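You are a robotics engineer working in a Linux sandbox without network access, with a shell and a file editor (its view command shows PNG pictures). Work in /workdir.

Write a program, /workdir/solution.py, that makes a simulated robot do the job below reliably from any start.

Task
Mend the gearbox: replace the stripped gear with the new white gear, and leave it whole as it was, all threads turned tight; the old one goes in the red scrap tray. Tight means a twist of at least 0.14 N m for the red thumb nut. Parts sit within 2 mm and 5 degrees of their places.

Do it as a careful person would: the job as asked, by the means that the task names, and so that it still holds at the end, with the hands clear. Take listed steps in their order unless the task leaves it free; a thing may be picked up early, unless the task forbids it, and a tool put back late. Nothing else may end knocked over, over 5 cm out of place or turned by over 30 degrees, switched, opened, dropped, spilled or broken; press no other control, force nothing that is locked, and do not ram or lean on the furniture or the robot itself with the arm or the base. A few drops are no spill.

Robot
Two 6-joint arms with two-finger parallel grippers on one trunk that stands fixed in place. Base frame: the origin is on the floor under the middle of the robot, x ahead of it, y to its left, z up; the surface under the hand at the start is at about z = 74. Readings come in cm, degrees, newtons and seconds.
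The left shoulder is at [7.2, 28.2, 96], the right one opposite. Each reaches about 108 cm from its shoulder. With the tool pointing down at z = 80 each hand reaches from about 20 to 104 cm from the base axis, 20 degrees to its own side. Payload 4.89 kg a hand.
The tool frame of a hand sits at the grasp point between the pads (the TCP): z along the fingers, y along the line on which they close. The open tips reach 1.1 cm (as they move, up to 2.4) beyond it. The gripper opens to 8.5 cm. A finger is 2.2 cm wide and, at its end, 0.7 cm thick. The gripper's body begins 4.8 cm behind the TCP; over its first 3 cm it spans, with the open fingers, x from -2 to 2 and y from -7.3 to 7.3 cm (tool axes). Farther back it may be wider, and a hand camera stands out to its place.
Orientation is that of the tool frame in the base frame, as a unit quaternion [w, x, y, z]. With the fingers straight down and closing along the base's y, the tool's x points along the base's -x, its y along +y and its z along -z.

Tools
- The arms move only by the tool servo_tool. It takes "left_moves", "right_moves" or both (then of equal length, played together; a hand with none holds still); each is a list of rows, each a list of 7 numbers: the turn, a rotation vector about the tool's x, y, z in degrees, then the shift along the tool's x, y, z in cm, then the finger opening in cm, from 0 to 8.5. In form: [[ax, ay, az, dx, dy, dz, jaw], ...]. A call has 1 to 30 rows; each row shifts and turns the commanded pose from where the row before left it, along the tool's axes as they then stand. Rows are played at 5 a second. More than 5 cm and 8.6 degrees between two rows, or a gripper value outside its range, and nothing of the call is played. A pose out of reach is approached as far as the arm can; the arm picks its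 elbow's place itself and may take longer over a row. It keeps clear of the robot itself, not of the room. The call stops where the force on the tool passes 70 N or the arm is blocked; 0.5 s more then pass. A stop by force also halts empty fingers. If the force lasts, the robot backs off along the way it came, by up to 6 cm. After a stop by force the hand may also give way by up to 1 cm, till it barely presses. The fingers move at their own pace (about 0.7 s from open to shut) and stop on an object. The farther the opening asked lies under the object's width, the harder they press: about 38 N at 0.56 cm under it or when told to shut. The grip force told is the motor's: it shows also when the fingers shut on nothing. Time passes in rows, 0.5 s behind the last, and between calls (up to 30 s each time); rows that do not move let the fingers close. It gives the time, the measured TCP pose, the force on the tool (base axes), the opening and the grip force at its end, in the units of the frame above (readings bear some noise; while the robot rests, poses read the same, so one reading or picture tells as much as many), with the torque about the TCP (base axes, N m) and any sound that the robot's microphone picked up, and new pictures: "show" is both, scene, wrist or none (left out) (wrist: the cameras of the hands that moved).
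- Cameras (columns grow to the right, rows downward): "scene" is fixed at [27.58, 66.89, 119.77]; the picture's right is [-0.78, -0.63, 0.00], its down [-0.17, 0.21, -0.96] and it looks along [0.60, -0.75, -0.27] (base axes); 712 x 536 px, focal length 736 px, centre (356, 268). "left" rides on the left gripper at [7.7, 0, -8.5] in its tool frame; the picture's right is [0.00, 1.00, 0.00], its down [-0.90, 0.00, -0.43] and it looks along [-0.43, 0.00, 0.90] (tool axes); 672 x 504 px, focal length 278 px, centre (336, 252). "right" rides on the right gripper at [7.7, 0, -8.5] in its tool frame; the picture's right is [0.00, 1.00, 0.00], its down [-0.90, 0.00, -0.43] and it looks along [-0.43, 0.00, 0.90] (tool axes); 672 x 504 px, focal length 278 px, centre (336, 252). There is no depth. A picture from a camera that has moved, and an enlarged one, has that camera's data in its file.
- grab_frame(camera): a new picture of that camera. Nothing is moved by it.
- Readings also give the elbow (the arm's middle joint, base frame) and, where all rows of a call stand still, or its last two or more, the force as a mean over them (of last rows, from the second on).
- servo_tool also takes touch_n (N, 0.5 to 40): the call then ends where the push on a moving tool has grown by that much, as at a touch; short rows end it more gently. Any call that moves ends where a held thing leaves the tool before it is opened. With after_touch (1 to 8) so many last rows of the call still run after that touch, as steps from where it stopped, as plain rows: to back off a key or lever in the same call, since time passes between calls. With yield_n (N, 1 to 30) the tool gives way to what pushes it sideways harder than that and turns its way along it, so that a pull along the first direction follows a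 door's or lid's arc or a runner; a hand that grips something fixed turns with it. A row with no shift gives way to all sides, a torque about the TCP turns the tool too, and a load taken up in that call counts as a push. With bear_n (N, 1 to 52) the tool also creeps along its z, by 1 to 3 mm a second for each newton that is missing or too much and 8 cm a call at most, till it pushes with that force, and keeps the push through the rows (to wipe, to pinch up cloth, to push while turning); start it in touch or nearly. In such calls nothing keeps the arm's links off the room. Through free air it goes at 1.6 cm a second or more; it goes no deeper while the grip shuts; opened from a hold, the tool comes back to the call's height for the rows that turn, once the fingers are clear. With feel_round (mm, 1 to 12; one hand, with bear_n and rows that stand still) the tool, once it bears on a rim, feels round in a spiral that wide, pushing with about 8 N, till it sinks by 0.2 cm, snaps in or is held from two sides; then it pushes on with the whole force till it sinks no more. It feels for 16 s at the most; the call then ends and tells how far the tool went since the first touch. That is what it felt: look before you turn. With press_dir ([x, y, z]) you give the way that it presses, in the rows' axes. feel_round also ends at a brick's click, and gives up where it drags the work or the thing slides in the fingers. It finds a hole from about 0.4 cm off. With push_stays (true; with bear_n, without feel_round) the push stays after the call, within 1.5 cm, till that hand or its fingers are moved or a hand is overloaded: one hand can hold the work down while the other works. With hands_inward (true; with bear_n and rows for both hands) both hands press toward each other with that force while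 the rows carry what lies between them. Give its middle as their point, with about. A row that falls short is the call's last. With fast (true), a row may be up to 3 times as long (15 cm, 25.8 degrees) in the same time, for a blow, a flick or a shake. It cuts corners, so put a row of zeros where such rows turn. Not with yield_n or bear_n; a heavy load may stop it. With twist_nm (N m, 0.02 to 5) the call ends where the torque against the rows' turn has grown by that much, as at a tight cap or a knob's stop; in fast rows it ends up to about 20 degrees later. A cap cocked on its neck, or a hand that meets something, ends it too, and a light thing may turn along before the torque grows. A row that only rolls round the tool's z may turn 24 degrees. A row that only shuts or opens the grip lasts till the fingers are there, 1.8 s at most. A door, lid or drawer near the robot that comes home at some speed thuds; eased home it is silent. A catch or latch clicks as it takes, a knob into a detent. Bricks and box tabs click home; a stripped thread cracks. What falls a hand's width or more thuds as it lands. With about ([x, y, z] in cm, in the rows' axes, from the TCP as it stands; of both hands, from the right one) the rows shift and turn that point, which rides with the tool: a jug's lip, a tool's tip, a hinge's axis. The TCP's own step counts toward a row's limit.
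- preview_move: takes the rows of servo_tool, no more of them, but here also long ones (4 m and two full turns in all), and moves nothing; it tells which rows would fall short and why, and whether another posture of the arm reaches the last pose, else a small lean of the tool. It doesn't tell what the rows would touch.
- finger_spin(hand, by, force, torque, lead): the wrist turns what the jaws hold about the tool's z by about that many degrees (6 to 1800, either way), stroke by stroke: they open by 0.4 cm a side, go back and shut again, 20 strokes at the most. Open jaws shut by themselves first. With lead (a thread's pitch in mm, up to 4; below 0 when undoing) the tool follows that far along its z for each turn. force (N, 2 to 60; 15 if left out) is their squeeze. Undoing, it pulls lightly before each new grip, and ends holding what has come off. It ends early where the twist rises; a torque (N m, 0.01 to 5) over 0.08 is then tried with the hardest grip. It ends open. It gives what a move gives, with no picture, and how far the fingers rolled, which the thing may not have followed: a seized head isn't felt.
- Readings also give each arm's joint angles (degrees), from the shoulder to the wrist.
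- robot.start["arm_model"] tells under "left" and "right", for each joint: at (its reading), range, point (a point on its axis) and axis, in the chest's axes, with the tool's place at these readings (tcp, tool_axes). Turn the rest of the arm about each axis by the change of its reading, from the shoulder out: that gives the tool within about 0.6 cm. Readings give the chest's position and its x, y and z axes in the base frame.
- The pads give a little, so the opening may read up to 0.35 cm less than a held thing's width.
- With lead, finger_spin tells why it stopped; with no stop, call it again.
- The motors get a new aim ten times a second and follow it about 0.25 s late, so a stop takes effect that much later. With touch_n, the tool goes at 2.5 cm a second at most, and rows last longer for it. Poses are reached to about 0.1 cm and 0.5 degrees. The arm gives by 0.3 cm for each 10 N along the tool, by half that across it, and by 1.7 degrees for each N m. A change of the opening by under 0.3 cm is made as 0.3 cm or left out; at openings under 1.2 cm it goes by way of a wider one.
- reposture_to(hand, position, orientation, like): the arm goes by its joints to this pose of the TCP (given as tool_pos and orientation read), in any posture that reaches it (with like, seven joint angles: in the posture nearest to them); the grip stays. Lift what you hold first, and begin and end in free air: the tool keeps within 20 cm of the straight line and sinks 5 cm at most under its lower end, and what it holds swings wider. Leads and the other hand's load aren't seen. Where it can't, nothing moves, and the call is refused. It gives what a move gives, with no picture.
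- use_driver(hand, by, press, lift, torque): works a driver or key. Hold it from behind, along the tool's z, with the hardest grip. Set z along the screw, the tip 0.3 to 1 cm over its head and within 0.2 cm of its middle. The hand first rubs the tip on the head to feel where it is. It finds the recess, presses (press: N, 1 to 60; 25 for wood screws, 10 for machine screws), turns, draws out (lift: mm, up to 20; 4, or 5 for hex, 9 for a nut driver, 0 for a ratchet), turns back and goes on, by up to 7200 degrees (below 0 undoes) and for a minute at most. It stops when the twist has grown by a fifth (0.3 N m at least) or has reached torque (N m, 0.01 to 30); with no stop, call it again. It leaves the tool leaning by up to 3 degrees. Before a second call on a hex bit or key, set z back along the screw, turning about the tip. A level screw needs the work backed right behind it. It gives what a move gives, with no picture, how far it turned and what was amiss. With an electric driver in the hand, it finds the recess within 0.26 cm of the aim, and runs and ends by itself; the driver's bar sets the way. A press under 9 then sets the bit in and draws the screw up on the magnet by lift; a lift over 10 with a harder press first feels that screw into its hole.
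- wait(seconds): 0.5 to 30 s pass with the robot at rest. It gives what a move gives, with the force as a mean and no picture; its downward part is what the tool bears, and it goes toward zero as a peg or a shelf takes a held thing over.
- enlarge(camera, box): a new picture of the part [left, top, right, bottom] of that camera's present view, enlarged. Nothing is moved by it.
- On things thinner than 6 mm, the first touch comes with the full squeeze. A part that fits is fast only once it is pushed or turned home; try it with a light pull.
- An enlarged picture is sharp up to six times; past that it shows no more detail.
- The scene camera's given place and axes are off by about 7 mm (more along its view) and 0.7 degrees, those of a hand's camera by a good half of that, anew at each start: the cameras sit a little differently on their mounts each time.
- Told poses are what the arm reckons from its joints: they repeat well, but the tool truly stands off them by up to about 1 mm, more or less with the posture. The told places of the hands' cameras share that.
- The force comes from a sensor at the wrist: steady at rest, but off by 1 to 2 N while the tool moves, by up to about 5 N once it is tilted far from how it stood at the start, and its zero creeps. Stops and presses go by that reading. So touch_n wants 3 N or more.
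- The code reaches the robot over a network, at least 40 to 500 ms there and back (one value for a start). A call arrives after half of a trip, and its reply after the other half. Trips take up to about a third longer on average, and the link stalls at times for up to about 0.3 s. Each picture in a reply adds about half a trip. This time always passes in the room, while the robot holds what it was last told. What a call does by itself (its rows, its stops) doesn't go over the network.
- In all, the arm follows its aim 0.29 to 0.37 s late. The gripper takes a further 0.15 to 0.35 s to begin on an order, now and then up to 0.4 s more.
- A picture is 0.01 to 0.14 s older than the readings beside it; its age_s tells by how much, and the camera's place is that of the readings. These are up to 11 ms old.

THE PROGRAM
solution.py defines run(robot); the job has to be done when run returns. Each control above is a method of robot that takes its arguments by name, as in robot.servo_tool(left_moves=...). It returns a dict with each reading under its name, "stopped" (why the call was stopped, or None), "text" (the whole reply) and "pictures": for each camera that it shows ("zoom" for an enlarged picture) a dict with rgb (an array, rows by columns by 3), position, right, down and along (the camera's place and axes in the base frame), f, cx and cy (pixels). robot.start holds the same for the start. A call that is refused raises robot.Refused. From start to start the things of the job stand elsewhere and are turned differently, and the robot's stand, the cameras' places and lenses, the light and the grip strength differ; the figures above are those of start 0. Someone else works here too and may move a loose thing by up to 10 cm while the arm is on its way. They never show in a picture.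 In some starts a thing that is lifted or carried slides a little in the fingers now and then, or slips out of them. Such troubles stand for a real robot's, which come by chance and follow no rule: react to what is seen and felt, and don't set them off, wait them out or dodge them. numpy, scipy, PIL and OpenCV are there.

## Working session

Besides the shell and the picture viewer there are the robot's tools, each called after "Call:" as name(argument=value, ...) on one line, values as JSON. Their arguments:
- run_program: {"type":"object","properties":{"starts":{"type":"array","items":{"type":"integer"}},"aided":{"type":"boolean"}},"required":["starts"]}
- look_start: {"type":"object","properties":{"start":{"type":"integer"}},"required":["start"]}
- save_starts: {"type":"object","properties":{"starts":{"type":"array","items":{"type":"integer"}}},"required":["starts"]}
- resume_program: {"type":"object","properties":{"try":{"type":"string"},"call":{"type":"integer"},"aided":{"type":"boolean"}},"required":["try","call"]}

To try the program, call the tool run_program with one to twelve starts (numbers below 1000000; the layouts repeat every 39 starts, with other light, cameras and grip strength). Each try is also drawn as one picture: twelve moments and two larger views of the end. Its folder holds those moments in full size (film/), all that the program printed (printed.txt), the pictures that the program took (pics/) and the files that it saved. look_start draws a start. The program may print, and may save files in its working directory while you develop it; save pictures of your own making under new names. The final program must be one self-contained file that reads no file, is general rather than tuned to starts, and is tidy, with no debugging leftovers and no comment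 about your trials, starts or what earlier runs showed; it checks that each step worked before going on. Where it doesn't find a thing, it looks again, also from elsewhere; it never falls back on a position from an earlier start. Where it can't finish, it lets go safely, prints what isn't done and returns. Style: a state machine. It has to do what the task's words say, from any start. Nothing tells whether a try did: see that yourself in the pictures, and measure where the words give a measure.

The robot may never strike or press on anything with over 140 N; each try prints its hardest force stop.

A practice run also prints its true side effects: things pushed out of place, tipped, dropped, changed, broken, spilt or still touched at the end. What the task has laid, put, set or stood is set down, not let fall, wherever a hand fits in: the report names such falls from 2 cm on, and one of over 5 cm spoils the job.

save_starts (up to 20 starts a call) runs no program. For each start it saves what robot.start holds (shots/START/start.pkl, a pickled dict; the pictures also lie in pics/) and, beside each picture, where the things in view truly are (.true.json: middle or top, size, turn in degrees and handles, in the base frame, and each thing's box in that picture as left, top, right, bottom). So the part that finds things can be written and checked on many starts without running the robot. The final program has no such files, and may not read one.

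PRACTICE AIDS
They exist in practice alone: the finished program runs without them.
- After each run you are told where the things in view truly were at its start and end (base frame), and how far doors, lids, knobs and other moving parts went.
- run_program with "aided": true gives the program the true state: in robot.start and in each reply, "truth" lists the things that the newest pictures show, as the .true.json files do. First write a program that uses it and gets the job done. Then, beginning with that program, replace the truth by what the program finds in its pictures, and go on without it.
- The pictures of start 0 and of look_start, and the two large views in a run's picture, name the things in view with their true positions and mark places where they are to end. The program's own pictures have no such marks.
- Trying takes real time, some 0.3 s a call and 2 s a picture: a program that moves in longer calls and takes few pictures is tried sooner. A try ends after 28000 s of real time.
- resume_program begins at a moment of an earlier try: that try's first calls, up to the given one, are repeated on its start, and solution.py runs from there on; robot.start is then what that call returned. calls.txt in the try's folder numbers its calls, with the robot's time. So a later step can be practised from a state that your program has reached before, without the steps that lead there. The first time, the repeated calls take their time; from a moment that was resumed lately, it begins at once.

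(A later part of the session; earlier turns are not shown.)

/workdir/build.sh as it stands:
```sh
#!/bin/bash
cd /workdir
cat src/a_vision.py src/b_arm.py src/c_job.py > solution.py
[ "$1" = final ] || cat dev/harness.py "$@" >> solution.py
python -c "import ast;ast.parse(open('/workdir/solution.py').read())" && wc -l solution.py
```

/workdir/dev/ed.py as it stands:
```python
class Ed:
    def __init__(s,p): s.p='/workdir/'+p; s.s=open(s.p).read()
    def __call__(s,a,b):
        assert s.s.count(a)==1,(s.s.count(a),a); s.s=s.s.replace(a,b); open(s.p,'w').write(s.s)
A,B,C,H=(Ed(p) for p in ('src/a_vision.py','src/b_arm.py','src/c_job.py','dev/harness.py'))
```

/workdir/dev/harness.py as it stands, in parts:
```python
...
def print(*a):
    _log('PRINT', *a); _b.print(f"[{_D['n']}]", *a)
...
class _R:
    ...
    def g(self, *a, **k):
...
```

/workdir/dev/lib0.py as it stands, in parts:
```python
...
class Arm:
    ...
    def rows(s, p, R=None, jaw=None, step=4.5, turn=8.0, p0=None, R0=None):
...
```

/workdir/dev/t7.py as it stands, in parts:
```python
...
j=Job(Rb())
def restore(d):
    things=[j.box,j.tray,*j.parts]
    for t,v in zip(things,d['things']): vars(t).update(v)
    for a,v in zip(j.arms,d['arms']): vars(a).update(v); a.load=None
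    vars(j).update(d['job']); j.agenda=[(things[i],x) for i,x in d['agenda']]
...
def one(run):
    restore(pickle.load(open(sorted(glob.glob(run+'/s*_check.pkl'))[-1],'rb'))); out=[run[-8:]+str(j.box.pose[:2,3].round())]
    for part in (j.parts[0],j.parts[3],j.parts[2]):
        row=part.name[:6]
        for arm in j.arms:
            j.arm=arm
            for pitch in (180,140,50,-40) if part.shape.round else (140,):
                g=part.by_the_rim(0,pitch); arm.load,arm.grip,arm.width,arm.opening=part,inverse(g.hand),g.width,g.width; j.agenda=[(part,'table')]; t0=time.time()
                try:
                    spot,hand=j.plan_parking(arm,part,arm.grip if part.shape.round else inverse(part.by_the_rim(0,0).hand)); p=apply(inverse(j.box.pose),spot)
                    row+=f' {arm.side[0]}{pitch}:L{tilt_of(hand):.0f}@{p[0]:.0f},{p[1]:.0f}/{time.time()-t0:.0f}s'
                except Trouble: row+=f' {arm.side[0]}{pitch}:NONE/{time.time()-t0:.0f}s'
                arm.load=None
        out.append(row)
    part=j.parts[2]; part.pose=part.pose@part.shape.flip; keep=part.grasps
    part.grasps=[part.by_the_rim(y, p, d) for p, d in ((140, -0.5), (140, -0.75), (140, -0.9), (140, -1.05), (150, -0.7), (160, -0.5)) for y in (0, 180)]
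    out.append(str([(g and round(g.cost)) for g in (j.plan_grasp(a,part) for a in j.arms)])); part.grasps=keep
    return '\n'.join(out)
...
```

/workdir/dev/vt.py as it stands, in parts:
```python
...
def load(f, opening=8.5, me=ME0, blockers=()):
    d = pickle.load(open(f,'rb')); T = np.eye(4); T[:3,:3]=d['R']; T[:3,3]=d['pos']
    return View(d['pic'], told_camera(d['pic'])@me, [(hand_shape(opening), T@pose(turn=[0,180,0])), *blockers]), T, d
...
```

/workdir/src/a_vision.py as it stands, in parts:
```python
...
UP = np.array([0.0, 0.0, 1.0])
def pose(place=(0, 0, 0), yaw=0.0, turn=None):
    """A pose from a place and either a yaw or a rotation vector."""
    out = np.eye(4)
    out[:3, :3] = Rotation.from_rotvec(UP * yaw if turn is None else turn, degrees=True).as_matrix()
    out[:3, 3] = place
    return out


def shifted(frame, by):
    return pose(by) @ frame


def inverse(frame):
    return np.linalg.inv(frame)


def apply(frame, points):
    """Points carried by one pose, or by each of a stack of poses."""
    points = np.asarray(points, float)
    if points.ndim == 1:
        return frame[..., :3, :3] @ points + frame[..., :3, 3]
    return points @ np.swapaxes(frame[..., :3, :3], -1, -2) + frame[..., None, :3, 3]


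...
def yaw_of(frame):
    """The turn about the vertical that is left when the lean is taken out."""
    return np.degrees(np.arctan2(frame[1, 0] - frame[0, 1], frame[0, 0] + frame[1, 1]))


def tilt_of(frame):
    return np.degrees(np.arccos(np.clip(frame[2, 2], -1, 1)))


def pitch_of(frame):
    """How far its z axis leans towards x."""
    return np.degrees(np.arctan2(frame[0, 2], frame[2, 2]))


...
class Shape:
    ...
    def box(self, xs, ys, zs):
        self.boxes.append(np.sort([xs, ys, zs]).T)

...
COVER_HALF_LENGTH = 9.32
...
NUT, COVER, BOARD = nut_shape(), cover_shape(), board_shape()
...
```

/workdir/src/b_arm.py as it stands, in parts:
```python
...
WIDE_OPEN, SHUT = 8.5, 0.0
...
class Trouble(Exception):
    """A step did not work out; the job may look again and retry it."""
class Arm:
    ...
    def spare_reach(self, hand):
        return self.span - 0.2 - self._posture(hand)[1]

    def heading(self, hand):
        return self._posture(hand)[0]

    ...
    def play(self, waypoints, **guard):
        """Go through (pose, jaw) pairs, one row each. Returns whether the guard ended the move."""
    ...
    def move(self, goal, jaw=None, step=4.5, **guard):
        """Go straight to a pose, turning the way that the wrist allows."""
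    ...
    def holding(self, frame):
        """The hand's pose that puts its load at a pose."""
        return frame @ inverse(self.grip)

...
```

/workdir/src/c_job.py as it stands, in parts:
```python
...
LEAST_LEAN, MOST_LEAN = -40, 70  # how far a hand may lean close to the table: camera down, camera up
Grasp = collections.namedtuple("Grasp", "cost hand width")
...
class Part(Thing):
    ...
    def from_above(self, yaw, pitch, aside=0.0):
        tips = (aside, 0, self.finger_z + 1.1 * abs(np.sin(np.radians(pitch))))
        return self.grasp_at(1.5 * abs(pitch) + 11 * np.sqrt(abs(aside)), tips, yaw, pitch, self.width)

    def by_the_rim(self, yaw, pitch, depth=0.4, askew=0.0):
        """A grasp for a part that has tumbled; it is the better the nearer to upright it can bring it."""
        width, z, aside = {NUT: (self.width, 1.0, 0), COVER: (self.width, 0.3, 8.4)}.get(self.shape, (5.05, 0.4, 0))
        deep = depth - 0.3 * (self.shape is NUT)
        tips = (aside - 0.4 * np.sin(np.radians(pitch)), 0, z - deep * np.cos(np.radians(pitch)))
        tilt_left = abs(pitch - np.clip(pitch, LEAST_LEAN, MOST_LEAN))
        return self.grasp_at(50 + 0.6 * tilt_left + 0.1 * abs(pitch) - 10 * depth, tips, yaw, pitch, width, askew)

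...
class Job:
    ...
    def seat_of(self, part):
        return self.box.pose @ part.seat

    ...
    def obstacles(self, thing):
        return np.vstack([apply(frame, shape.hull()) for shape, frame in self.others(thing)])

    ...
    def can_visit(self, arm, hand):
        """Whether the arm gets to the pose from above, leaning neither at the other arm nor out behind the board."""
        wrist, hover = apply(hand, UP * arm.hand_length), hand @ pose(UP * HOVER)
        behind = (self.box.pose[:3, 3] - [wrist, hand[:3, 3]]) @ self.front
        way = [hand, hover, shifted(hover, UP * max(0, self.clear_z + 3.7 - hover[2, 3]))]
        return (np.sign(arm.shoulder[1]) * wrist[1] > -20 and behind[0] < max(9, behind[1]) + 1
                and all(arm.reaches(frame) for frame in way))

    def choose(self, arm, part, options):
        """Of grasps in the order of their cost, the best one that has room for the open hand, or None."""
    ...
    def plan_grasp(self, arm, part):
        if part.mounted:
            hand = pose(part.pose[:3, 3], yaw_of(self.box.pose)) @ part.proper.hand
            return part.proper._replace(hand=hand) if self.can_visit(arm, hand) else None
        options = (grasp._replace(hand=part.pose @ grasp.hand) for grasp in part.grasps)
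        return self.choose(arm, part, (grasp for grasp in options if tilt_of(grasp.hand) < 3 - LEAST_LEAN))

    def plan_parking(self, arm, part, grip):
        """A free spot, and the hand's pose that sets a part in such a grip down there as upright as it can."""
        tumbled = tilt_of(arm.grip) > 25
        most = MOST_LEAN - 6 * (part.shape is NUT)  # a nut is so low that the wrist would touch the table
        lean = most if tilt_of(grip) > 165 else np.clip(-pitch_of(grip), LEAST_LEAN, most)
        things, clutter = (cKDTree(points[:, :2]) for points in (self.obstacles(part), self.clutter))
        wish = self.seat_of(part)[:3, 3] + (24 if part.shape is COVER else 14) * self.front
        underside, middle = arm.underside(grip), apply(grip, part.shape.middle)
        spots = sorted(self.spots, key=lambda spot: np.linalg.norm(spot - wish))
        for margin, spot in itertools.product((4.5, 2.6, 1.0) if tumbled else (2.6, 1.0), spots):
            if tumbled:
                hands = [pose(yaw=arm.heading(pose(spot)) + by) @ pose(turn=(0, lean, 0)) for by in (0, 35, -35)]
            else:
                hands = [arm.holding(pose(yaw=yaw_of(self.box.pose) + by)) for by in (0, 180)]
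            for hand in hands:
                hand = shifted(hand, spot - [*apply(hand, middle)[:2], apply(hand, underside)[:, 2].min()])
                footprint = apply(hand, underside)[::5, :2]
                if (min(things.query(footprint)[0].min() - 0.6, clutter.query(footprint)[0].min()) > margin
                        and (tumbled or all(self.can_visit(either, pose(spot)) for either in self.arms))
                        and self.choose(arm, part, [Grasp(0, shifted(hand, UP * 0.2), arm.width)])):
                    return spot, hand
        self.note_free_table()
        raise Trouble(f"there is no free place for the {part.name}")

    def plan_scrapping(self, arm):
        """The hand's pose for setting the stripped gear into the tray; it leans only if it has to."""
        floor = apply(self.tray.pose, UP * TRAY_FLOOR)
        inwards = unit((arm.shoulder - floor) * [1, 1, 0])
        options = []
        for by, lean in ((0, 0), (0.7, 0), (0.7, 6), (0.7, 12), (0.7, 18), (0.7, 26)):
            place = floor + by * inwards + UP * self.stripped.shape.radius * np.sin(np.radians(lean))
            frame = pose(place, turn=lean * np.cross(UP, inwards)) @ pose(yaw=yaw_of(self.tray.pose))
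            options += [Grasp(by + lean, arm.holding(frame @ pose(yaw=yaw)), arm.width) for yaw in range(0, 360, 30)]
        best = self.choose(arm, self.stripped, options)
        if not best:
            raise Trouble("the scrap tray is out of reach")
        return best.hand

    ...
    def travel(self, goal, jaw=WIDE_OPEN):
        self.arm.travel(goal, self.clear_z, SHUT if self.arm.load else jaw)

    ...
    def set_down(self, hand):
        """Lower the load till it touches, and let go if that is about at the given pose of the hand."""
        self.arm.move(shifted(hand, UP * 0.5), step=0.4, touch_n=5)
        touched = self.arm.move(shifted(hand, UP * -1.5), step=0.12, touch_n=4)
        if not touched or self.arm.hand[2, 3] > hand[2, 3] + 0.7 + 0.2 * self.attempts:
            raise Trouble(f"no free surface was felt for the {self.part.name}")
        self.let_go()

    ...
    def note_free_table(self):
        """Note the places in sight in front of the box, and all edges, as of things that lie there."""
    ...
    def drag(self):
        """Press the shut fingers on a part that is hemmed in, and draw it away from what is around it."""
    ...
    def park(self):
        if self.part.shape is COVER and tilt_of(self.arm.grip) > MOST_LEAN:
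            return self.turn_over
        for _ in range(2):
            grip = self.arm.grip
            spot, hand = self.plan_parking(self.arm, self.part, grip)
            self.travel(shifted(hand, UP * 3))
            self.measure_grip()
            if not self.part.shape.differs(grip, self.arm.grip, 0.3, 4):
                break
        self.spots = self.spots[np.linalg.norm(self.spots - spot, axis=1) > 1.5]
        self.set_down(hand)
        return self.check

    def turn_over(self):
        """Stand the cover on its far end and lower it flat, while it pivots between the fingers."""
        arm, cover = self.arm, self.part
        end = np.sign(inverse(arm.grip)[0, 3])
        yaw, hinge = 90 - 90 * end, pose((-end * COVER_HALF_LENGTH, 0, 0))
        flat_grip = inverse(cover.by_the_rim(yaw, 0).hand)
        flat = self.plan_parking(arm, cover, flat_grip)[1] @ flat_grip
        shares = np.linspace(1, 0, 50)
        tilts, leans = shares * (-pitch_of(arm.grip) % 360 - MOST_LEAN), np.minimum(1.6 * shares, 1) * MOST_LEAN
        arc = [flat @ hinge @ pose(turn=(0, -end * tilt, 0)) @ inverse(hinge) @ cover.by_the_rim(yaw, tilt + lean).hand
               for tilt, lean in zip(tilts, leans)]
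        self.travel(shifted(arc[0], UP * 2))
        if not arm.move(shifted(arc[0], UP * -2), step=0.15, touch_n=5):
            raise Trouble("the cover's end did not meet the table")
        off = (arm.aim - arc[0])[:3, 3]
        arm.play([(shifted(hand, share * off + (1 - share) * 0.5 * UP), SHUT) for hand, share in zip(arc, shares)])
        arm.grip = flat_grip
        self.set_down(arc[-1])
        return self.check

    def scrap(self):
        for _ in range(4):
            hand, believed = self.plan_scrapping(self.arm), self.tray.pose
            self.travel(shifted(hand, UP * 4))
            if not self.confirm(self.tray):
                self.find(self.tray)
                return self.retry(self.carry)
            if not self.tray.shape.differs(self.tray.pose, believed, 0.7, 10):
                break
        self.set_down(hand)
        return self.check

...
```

```bash
cd /workdir && export OMP_NUM_THREADS=1 OPENBLAS_NUM_THREADS=1 && python - <<'EOF'
exec(open('/workdir/dev/ed.py').read())
s=open('src/c_job.py').read()
a=s.index('    def plan_parking('); b=s.index('    def plan_scrapping(')
C(s[a:b],'''    def plan_parking(self, grip, lead_in=()):
        """A free spot, and the hand's pose that sets its load down there in such a grip, as upright as it can.

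        The lead-in lists poses, as seen from that one, which the hand has to pass on its way.
        """
        arm, part, tumbled = self.arm, self.part, tilt_of(self.arm.grip) > 25
        most = MOST_LEAN - 6 * (part.shape is NUT)  # a nut is so low that the wrist would touch the table
        lean = most if tilt_of(grip) > 165 else np.clip(-pitch_of(grip), LEAST_LEAN, most)
        things, clutter = (cKDTree(points[:, :2]) for points in (self.obstacles(part), self.clutter))
        wish = self.seat_of(part)[:3, 3] + (24 if part.shape is COVER else 14) * self.front
        underside, middle = arm.underside(grip), apply(grip, part.shape.middle)
        spots = sorted(self.spots, key=lambda spot: np.linalg.norm(spot - wish))
        demands = [(4.5, lean), (2.6, lean), (1.0, lean), (1.0, 0.7 * lean)] if tumbled else [(2.6, 0), (1.0, 0)]
        for (margin, lean), spot in itertools.product(demands, spots):
            if tumbled:
                hands = [pose(yaw=arm.heading(pose(spot)) + by) @ pose(turn=(0, lean, 0)) for by in (0, 35, -35)]
            else:
                hands = [arm.holding(pose(yaw=yaw_of(self.box.pose) + by)) for by in (0, 180)]
            for hand in hands:
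                hand = shifted(hand, spot - [*apply(hand, middle)[:2], apply(hand, underside)[:, 2].min()])
                footprint = apply(hand, underside)[::5, :2]
                way = [shifted(hand, UP * 0.2), *(hand @ step for step in lead_in)]
                if (min(things.query(footprint)[0].min() - 0.6, clutter.query(footprint)[0].min()) > margin
                        and (tumbled or all(self.can_visit(either, pose(spot)) for either in self.arms))
                        and all(self.can_visit(arm, frame) for frame in way)
                        and all(self.choose(arm, part, [Grasp(0, frame, arm.width)]) for frame in way)):
                    return spot, hand
        self.note_free_table()
        raise Trouble(f"there is no free place for the {part.name}")

''')
C("spot, hand = self.plan_parking(self.arm, self.part, grip)","spot, hand = self.plan_parking(grip)")
s=open('src/c_job.py').read()
a=s.index('    def turn_over('); b=s.index('    def scrap(')
C(s[a:b],'''    def turn_over(self):
        """Stand the cover on its far end and lower it flat, while it pivots between the fingers."""
        arm, cover = self.arm, self.part
        end = np.sign(inverse(arm.grip)[0, 3])
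        yaw, hinge = 90 - 90 * end, pose((-end * COVER_HALF_LENGTH, 0, 0))
        flat_grip = inverse(cover.by_the_rim(yaw, 0).hand)
        shares = np.linspace(1, 0, 50)
        tilts, leans = shares * (-pitch_of(arm.grip) % 360 - MOST_LEAN), np.minimum(1.6 * shares, 1) * MOST_LEAN
        arc = np.array([flat_grip @ hinge @ pose(turn=(0, -end * tilt, 0)) @ inverse(hinge)
                        @ cover.by_the_rim(yaw, tilt + lean).hand for tilt, lean in zip(tilts, leans)])
        arc = self.plan_parking(flat_grip, [shifted(arc[0], UP * 15), *arc[:40:8]])[1] @ arc
        self.travel(shifted(arc[0], UP * 2))
        arm.move(shifted(arc[0], UP * -0.8), step=0.15, touch_n=5)
        off = (arm.aim - arc[0])[:3, 3]
        arm.play([(shifted(hand, share * off + (1 - share) * 0.5 * UP), SHUT) for hand, share in zip(arc, shares)])
        arm.grip = flat_grip
        self.set_down(arc[-1])
        return self.check

''')
C('''        tips = (aside, 0, self.finger_z + 1.1 * abs(np.sin(np.radians(pitch))))
''','''        z = self.finger_z if abs(aside) < 2.5 else 0.15  # beyond its ribs the cover is thin
        tips = (aside, 0, z + 1.1 * abs(np.sin(np.radians(pitch))))
''')
s=open('dev/t7.py').read()
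a=s.index("                try:"); b=s.index("                except")
s=s[:a]+'''                try:
                    if part.shape.round: spot,hand=j.plan_parking(arm.grip)
                    else:
                        def tr(h): raise StopIteration(h)
                        j.travel=tr
                        try: j.turn_over()
                        except StopIteration as e: hand=e.value; spot=hand[:3,3]
                    p=apply(inverse(j.box.pose),spot)
                    row+=f' {arm.side[0]}{pitch}:L{tilt_of(hand):.0f}@{p[0]:.0f},{p[1]:.0f}/{time.time()-t0:.0f}s'
'''+s[b:]
s=s.replace("(180,140,50,-40)","(140,50)")
open('dev/t7.py','w').write(s)
EOF
python dev/t7.py runs/015_start{79,80,85,89,92,97}
```

```text
_start79[81.  4.]
thumb  r140:L64@-17,22/1s r50:L50@-17,19/1s l140:L64@17,22/0s l50:L50@11,15/0s
yellow r140:L70@-18,24/1s r50:L50@-18,18/1s l140:L70@18,23/1s l50:L50@17,18/1s
cover r140:L70@-16,28/1s l140:L70@13,29/1s
[117, 119]
_start80[70.  4.]
thumb  r140:L64@-15,22/1s r50:L50@-14,17/1s l140:L64@19,22/1s l50:L50@11,15/0s
yellow r140:L70@-17,24/1s r50:L50@-15,16/0s l140:L70@20,23/2s l50:L50@-17,25/1s
cover r140:L70@-14,26/1s l140:L70@11,27/1s
[118, 117]
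_start85[85.  4.]
thumb  r140:L64@-17,26/1s r50:L50@-17,20/1s l140:L64@17,22/0s l50:L50@14,16/0s
yellow r140:L70@-19,26/1s r50:L50@-18,21/1s l140:L70@19,27/2s l50:L50@17,27/2s
cover r140:L70@-21,29/2s l140:L70@20,27/2s
[117, 118]
_start89[76. -6.]
thumb  r140:L64@-16,27/1s r50:L50@17,27/1s l140:L64@16,23/1s l50:L50@13,15/0s
yellow r140:L70@-18,26/1s r50:L50@-17,20/1s l140:L70@18,24/2s l50:L50@17,17/1s
cover r140:L70@-7,28/1s l140:L70@15,29/2s
[117, 118]
_start92[80.  4.]
thumb  r140:L64@-17,22/1s r50:L50@-17,19/1s l140:L64@17,22/0s l50:L50@11,15/0s
yellow r140:L70@-18,24/1s r50:L50@-18,18/1s l140:L70@19,27/2s l50:L50@18,27/2s
cover r140:L70@-16,28/2s l140:L70@20,28/3s
[118, 119]
_start97[75. -1.]
thumb  r140:L64@-16,23/1s r50:L50@-16,19/1s l140:L64@18,22/1s l50:L50@12,15/0s
yellow r140:L70@-17,26/1s r50:L50@-17,20/1s l140:L70@19,24/2s l50:L50@18,18/2s
cover r140:L70@-1,28/0s l140:L70@14,29/2s
[118, 119]
```

```bash
cd /workdir && export OMP_NUM_THREADS=1 OPENBLAS_NUM_THREADS=1 && python - <<'EOF'
exec(open('/workdir/dev/ed.py').read())
C('''        things, clutter = (cKDTree(points[:, :2]) for points in (self.obstacles(part), self.clutter))
''','''        things, clutter, table = (cKDTree(points[:, :2]) for points in (self.obstacles(part), self.clutter, self.spots))
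''')
C('''                        and (tumbled or all(self.can''','''                        and table.query(footprint)[0].max() < 4
                        and (tumbled or all(self.can''')
C('''for by in (0, 35, -35)]''','''for by in SLEWS]''')
C('''RESTING_PLACE = ''','''SLEWS = (0, 30, -30, 60, -60)  # the ways in which a hand may lean, counted from its arm's heading
RESTING_PLACE = ''')
EOF
python dev/t7.py runs/015_start{79,80,85,89,92,97} | grep -v '^\['; python - <<'EOF'
exec(open('/workdir/dev/t7.py').read().split("def one")[0])
restore(pickle.load(open('/workdir/runs/018_start81/s0093_drag.pkl','rb')))
p=j.part; print(p.pose[:3,3].round(1), tilt_of(p.pose), j.box.pose[:3,3])
for a in j.arms:
    opts=[g._replace(hand=p.pose@g.hand) for g in p.grasps]; opts=[g for g in opts if tilt_of(g.hand)<43]
    vis=[g for g in opts if j.can_visit(a,g.hand)]
    print(a.side,len(opts),len(vis),max(a.spare_reach(g.hand) for g in opts), j.plan_grasp(a,p) is not None)
    print(sorted({(round(yaw_of(g.hand)),round(tilt_of(g.hand)),round(np.degrees(np.arctan2(g.hand[1,2],g.hand[0,2])))) for g in vis})[::2])
EOF
```

```text
_start79[81.  4.]
thumb  r140:L64@-16,19/2s r50:L50@-16,19/2s l140:L64@16,19/0s l50:L50@10,15/0s
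yellow r140:L70@-16,23/1s r50:L50@-17,20/1s l140:L70@17,19/2s l50:L50@-19,24/2s
cover r140:L70@-13,27/2s l140:L70@5,27/0s
_start80[70.  4.]
thumb  r140:L64@-13,17/2s r50:L50@18,23/1s l140:L64@17,19/1s l50:L50@10,15/0s
yellow r140:L70@-15,17/1s r50:L50@-15,17/1s l140:L70@18,22/3s l50:L50@-16,19/1s
cover r140:L70@-13,26/2s l140:L70@5,27/0s
_start85[85.  4.]
thumb  r140:L64@-16,23/2s r50:L50@-16,20/2s l140:L64@16,20/1s l50:L50@10,15/0s
yellow r140:L70@-17,22/2s r50:L50@-17,21/2s l140:L70@17,27/3s l50:L50@17,27/3s
cover r140:L70@-22,27/4s l140:L70@14,27/2s
_start89[76. -6.]
thumb  r140:L64@-16,21/3s r50:L50@16,19/1s l140:L64@14,17/0s l50:L50@10,15/0s
yellow r140:L70@-17,22/2s r50:L50@-17,20/1s l140:L70@17,18/2s l50:L50@17,16/3s
cover r140:L70@-4,26/0s l140:L70@15,27/2s
_start92[80.  4.]
thumb  r140:L64@-16,19/2s r50:L50@-16,19/2s l140:L64@17,19/1s l50:L50@10,15/0s
yellow r140:L70@-16,23/2s r50:L50@-17,20/1s l140:L70@19,27/3s l50:L50@-19,24/2s
cover r140:L70@-13,27/2s l140:L70@5,27/1s
_start97[75. -1.]
thumb  r140:L64@-15,20/2s r50:L50@17,20/1s l140:L64@16,18/1s l50:L50@12,15/0s
yellow r140:L70@-17,20/2s r50:L50@-16,21/1s l140:L70@17,22/3s l50:L50@-18,24/2s
cover r140:L70@-8,24/1s l140:L70@10,24/1s
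[88.3 -0.6 76.6] 179.61232126828875 [80.51628979 -1.12677947 75.21120858]
right 1296 424 15.313974830344492 False
[(-178, 10, -180), (-138, 10, -140), (-138, 30, -139), (-128, 10, -130), (-128, 30, -129), (-118, 10, -120), (-118, 30, -119), (-108, 10, -110), (-108, 30, -109), (-98, 10, -100), (-98, 30, -98), (-88, 10, -89), (-88, 30, -88), (-78, 20, -78), (-48, 30, 132), (-38, 10, 142), (-38, 30, 142), (-28, 10, 151), (-28, 30, 152), (-18, 10, 161), (-18, 30, 162), (-8, 10, 171), (-8, 30, 172), (2, 10, -180), (2, 30, -179), (12, 10, -170), (12, 30, -169), (22, 10, -160), (22, 30, -159), (32, 10, -150), (32, 30, -149), (42, 10, -140), (42, 30, -139), (52, 10, -130), (52, 30, -129), (62, 10, -120), (62, 30, -119), (72, 10, -110), (72, 30, -109), (82, 10, -100), (82, 30, -98), (92, 10, -89), (92, 30, -88), (102, 20, -78), (132, 30, 132), (142, 10, 142), (142, 30, 142), (152, 10, 151), (152, 30, 152), (162, 10, 161), (162, 30, 162), (172, 10, 171), (172, 30, 172)]
left 1296 414 14.805640520339963 False
[(-178, 10, -180), (-178, 30, -179), (-168, 10, -170), (-168, 30, -169), (-158, 10, -160), (-158, 30, -159), (-148, 10, -150), (-148, 30, -149), (-138, 20, -139), (-138, 40, -138), (-98, 30, 83), (-88, 10, 93), (-88, 30, 92), (-78, 10, 103), (-78, 30, 102), (-68, 10, 113), (-68, 30, 112), (-58, 10, 122), (-58, 30, 122), (-48, 10, 132), (-48, 30, 132), (-38, 10, 142), (-38, 30, 142), (-28, 10, 151), (-28, 30, 152), (-18, 10, 161), (-18, 30, 162), (-8, 10, 171), (-8, 30, 172), (2, 10, -180), (2, 30, -179), (12, 10, -170), (12, 30, -169), (22, 10, -160), (22, 30, -159), (32, 10, -150), (32, 30, -149), (42, 20, -139), (42, 40, -138), (82, 30, 83), (92, 10, 93), (92, 30, 92), (102, 10, 103), (102, 30, 102), (112, 10, 113), (112, 30, 112), (122, 10, 122), (122, 30, 122), (132, 10, 132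), (132, 30, 132), (142, 10, 142), (142, 30, 142)]
```

```bash
cd /workdir && export OMP_NUM_THREADS=1 OPENBLAS_NUM_THREADS=1 && python - <<'EOF'
exec(open('/workdir/dev/ed.py').read())
A('''    shape.box((-5.4, 5.4), (-5.4, 5.4), (7.6, 34.0))
''','''    for x, y in ((5.3, 1.6), (4.7, 3.0), (2.0, 5.2)):
        shape.box((-x, x), (-y, y), (7.6, 34.0))
''')
EOF
cat > dev/t8.py <<'EOF'
# offline: map of where a dropped part can be grasped (G), only dragged (d) or neither (#)
exec(open('/workdir/dev/t7.py').read().split("def one")[0])
def one(a):
    f,k,flip=a; restore(pickle.load(open(f,'rb'))); p=j.parts[k]; j.agenda=[(p,'table')]; p.mounted=False; j.failed_hands=[]; rows=[f'{f[5:16]} {j.box.pose[:2,3].round()} {p.name[:6]} {flip}'.ljust(40)[:40]]
    for q in j.parts[:k] if k>1 else []: q.pose=None
    def stop(*a): raise StopIteration
    j.use=stop; r=p.shape.radius
    for y in (-14,-11,-9,-7,-4-r,0,4+r,7,9,11):
        row=f'{y:5.1f} '
        for x in (-16,-10.3-r,-8,-4,0,4,8,10.3+r,16):
            if y==0 and abs(x)<10: row+='  '; continue
            p.pose=j.box.pose@pose((x,y,-1.2*(y>9.5)))@(pose(UP*p.shape.height,turn=(180,0,0)) if flip else np.eye(4))
            if any(j.plan_grasp(arm,p) for arm in j.arms): row+='. '; continue
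            try: j.drag()
            except StopIteration: row+='d '
            except Trouble: row+='# '
        rows.append(row.ljust(40))
    return rows
if __name__=='__main__':
    jobs=[(sorted(glob.glob(r+'/s*_approach.pkl'))[0],k,fl) for r in sys.argv[1:] for k,fl in ((0,1),(4,0),(4,1))]
    with Pool(2) as P: out=P.map(one,jobs,1)
    for i in range(0,len(out),3): print(*[''.join(r) for r in zip(*out[i:i+3])],sep='\n')
EOF
time python dev/t8.py runs/018_start{81,85,89}
```

```text
018_start81 [81. -1.] thumb  1          018_start81 [81. -1.] green  0          018_start81 [81. -1.] green  1          
-14.0 . . . . . . . . .                 -14.0 . . . . . . . . .                 -14.0 . . . . . . . . .                 
-11.0 . . . . . . . . .                 -11.0 . . . . . . . . .                 -11.0 . . . . . . . . .                 
 -9.0 . . . . . . . . .                  -9.0 . . . . . . . . .                  -9.0 . . . . . . . . .                 
 -7.0 . . . . . . . . .                  -7.0 . . . . . . . . .                  -7.0 . . . . . . . . .                 
 -5.1 . . . d . . . . .                  -6.5 . . . . . . . . .                  -6.5 . . . . . . . . .                 
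  0.0 . .           . .                   0.0 . .           . .                   0.0 . .           . .                 
  5.1 . . . . . . . . .                   6.5 . . . . . . . . .                   6.5 . . . . . . . . .                 
  7.0 . . . . . . . . .                   7.0 . . . . . . . . .                   7.0 . . . . . . . . .                 
  9.0 . . . . . . . . .                   9.0 . . . . . . . . .                   9.0 . . . . . . . . .                 
 11.0 . . . . . . . . .                  11.0 . . . . . . . . .                  11.0 . . . . . . . . .                 
018_start85 [85.  4.] thumb  1          018_start85 [85.  4.] green  0          018_start85 [85.  4.] green  1          
-14.0 . . . . . . . . .                 -14.0 . . . # . . . . .                 -14.0 . . . . . . . . .                 
-11.0 # . . . . . . . .                 -11.0 . . . . . . . . .                 -11.0 . . . . . . . . .                 
 -9.0 . . # # # . . . .                  -9.0 . . . . . . . . .                  -9.0 . . . . . . . . .                 
 -7.0 . . # # . # . . .                  -7.0 . . . . . . . . .                  -7.0 . . . # . . . . .                 
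 -5.1 . . # # # # . . .                  -6.5 . . . . . . . . .                  -6.5 . . . # . . . . .                 
  0.0 . .           . .                   0.0 . .           . .                   0.0 . .           . .                 
  5.1 . . . . . . . . .                   6.5 . . . . . . . . .                   6.5 . . . . . . . . .                 
  7.0 . . . . . . . . .                   7.0 . . . . . . . . .                   7.0 . . . . . . . . .                 
  9.0 . . . . . . . . .                   9.0 . . . . . . . . .                   9.0 . . . . . . . . .                 
 11.0 # . . . . . . . .                  11.0 . . . . . . . . .                  11.0 . . . . . . . . .                 
018_start89 [75. -6.] thumb  1          018_start89 [75. -6.] green  0          018_start89 [75. -6.] green  1          
-14.0 . . . . . . . . .                 -14.0 . . . . . . . . .                 -14.0 . . . . . . . . .                 
-11.0 . . . . . . . . .                 -11.0 . . . . . . . . .                 -11.0 . . . . . . . . .                 
 -9.0 . . . . . . . . .                  -9.0 . . . . . . . . .                  -9.0 . . . . . . . . .                 
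 -7.0 . . . . . . . . .                  -7.0 . . . . . . . . .                  -7.0 . . . . . . . . .                 
 -5.1 . . . d . . . . .                  -6.5 . . . . . . . . .                  -6.5 . . . . . . . . .                 
  0.0 . .           . .                   0.0 . .           . .                   0.0 . .           . .                 
  5.1 . . . . . . . . .                   6.5 . . . . . . . . .                   6.5 . . . . . . . . .                 
  7.0 . . . . . . . . .                   7.0 . . . . . . . . .                   7.0 . . . . . . . . .                 
  9.0 . . . . . . . . .                   9.0 . . . . . . . . .                   9.0 . . . . . . . . .                 
 11.0 # . . . . . . . .                  11.0 . . . . . . . . .                  11.0 . . . . . . . . .                 
real	2m50.869s
user	5m26.782s
sys	0m7.263s
```

```bash
cd /workdir && cat dev/inject.py && ./build.sh dev/inject.py
```

```text
# ======== practice only: open the fingers in mid-air now and then, to exercise the recovery
import os as _os
_rng = np.random.default_rng(int.from_bytes(_os.urandom(4), 'big')); _D['drops'] = 0
_ga = _R.__getattr__
def _getattr(s, name):
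    call = _ga(s, name)
    def maybe(**kw):
        j = _D.get('job')
        if name != 'servo_tool' or len(kw) > 1 or not j or not j.arm.load or j.part.mounted or _D['state'] not in ('lift', 'park', 'scrap', 'insert') or _D['drops'] >= 5: return call(**kw)
        (k, rows), = kw.items()
        if np.linalg.norm(np.array(rows)[:, 3:6].sum(0)) < 4 or _rng.random() > 0.1: return call(**kw)
        _D['drops'] += 1; print('DROP', j.part.name[:9], _D['state'])
        call(**{k: rows[:_rng.integers(1, max(2, len(rows) - 1))] + [[0] * 7, [0] * 6 + [min(8.5, j.arm.width + 3)]]})
        rep = dict(call(**{k: [[0] * 7]})); rep['stopped'] = 'left the tool'
        return rep
    return maybe
_R.__getattr__ = _getattr
1708 solution.py
```

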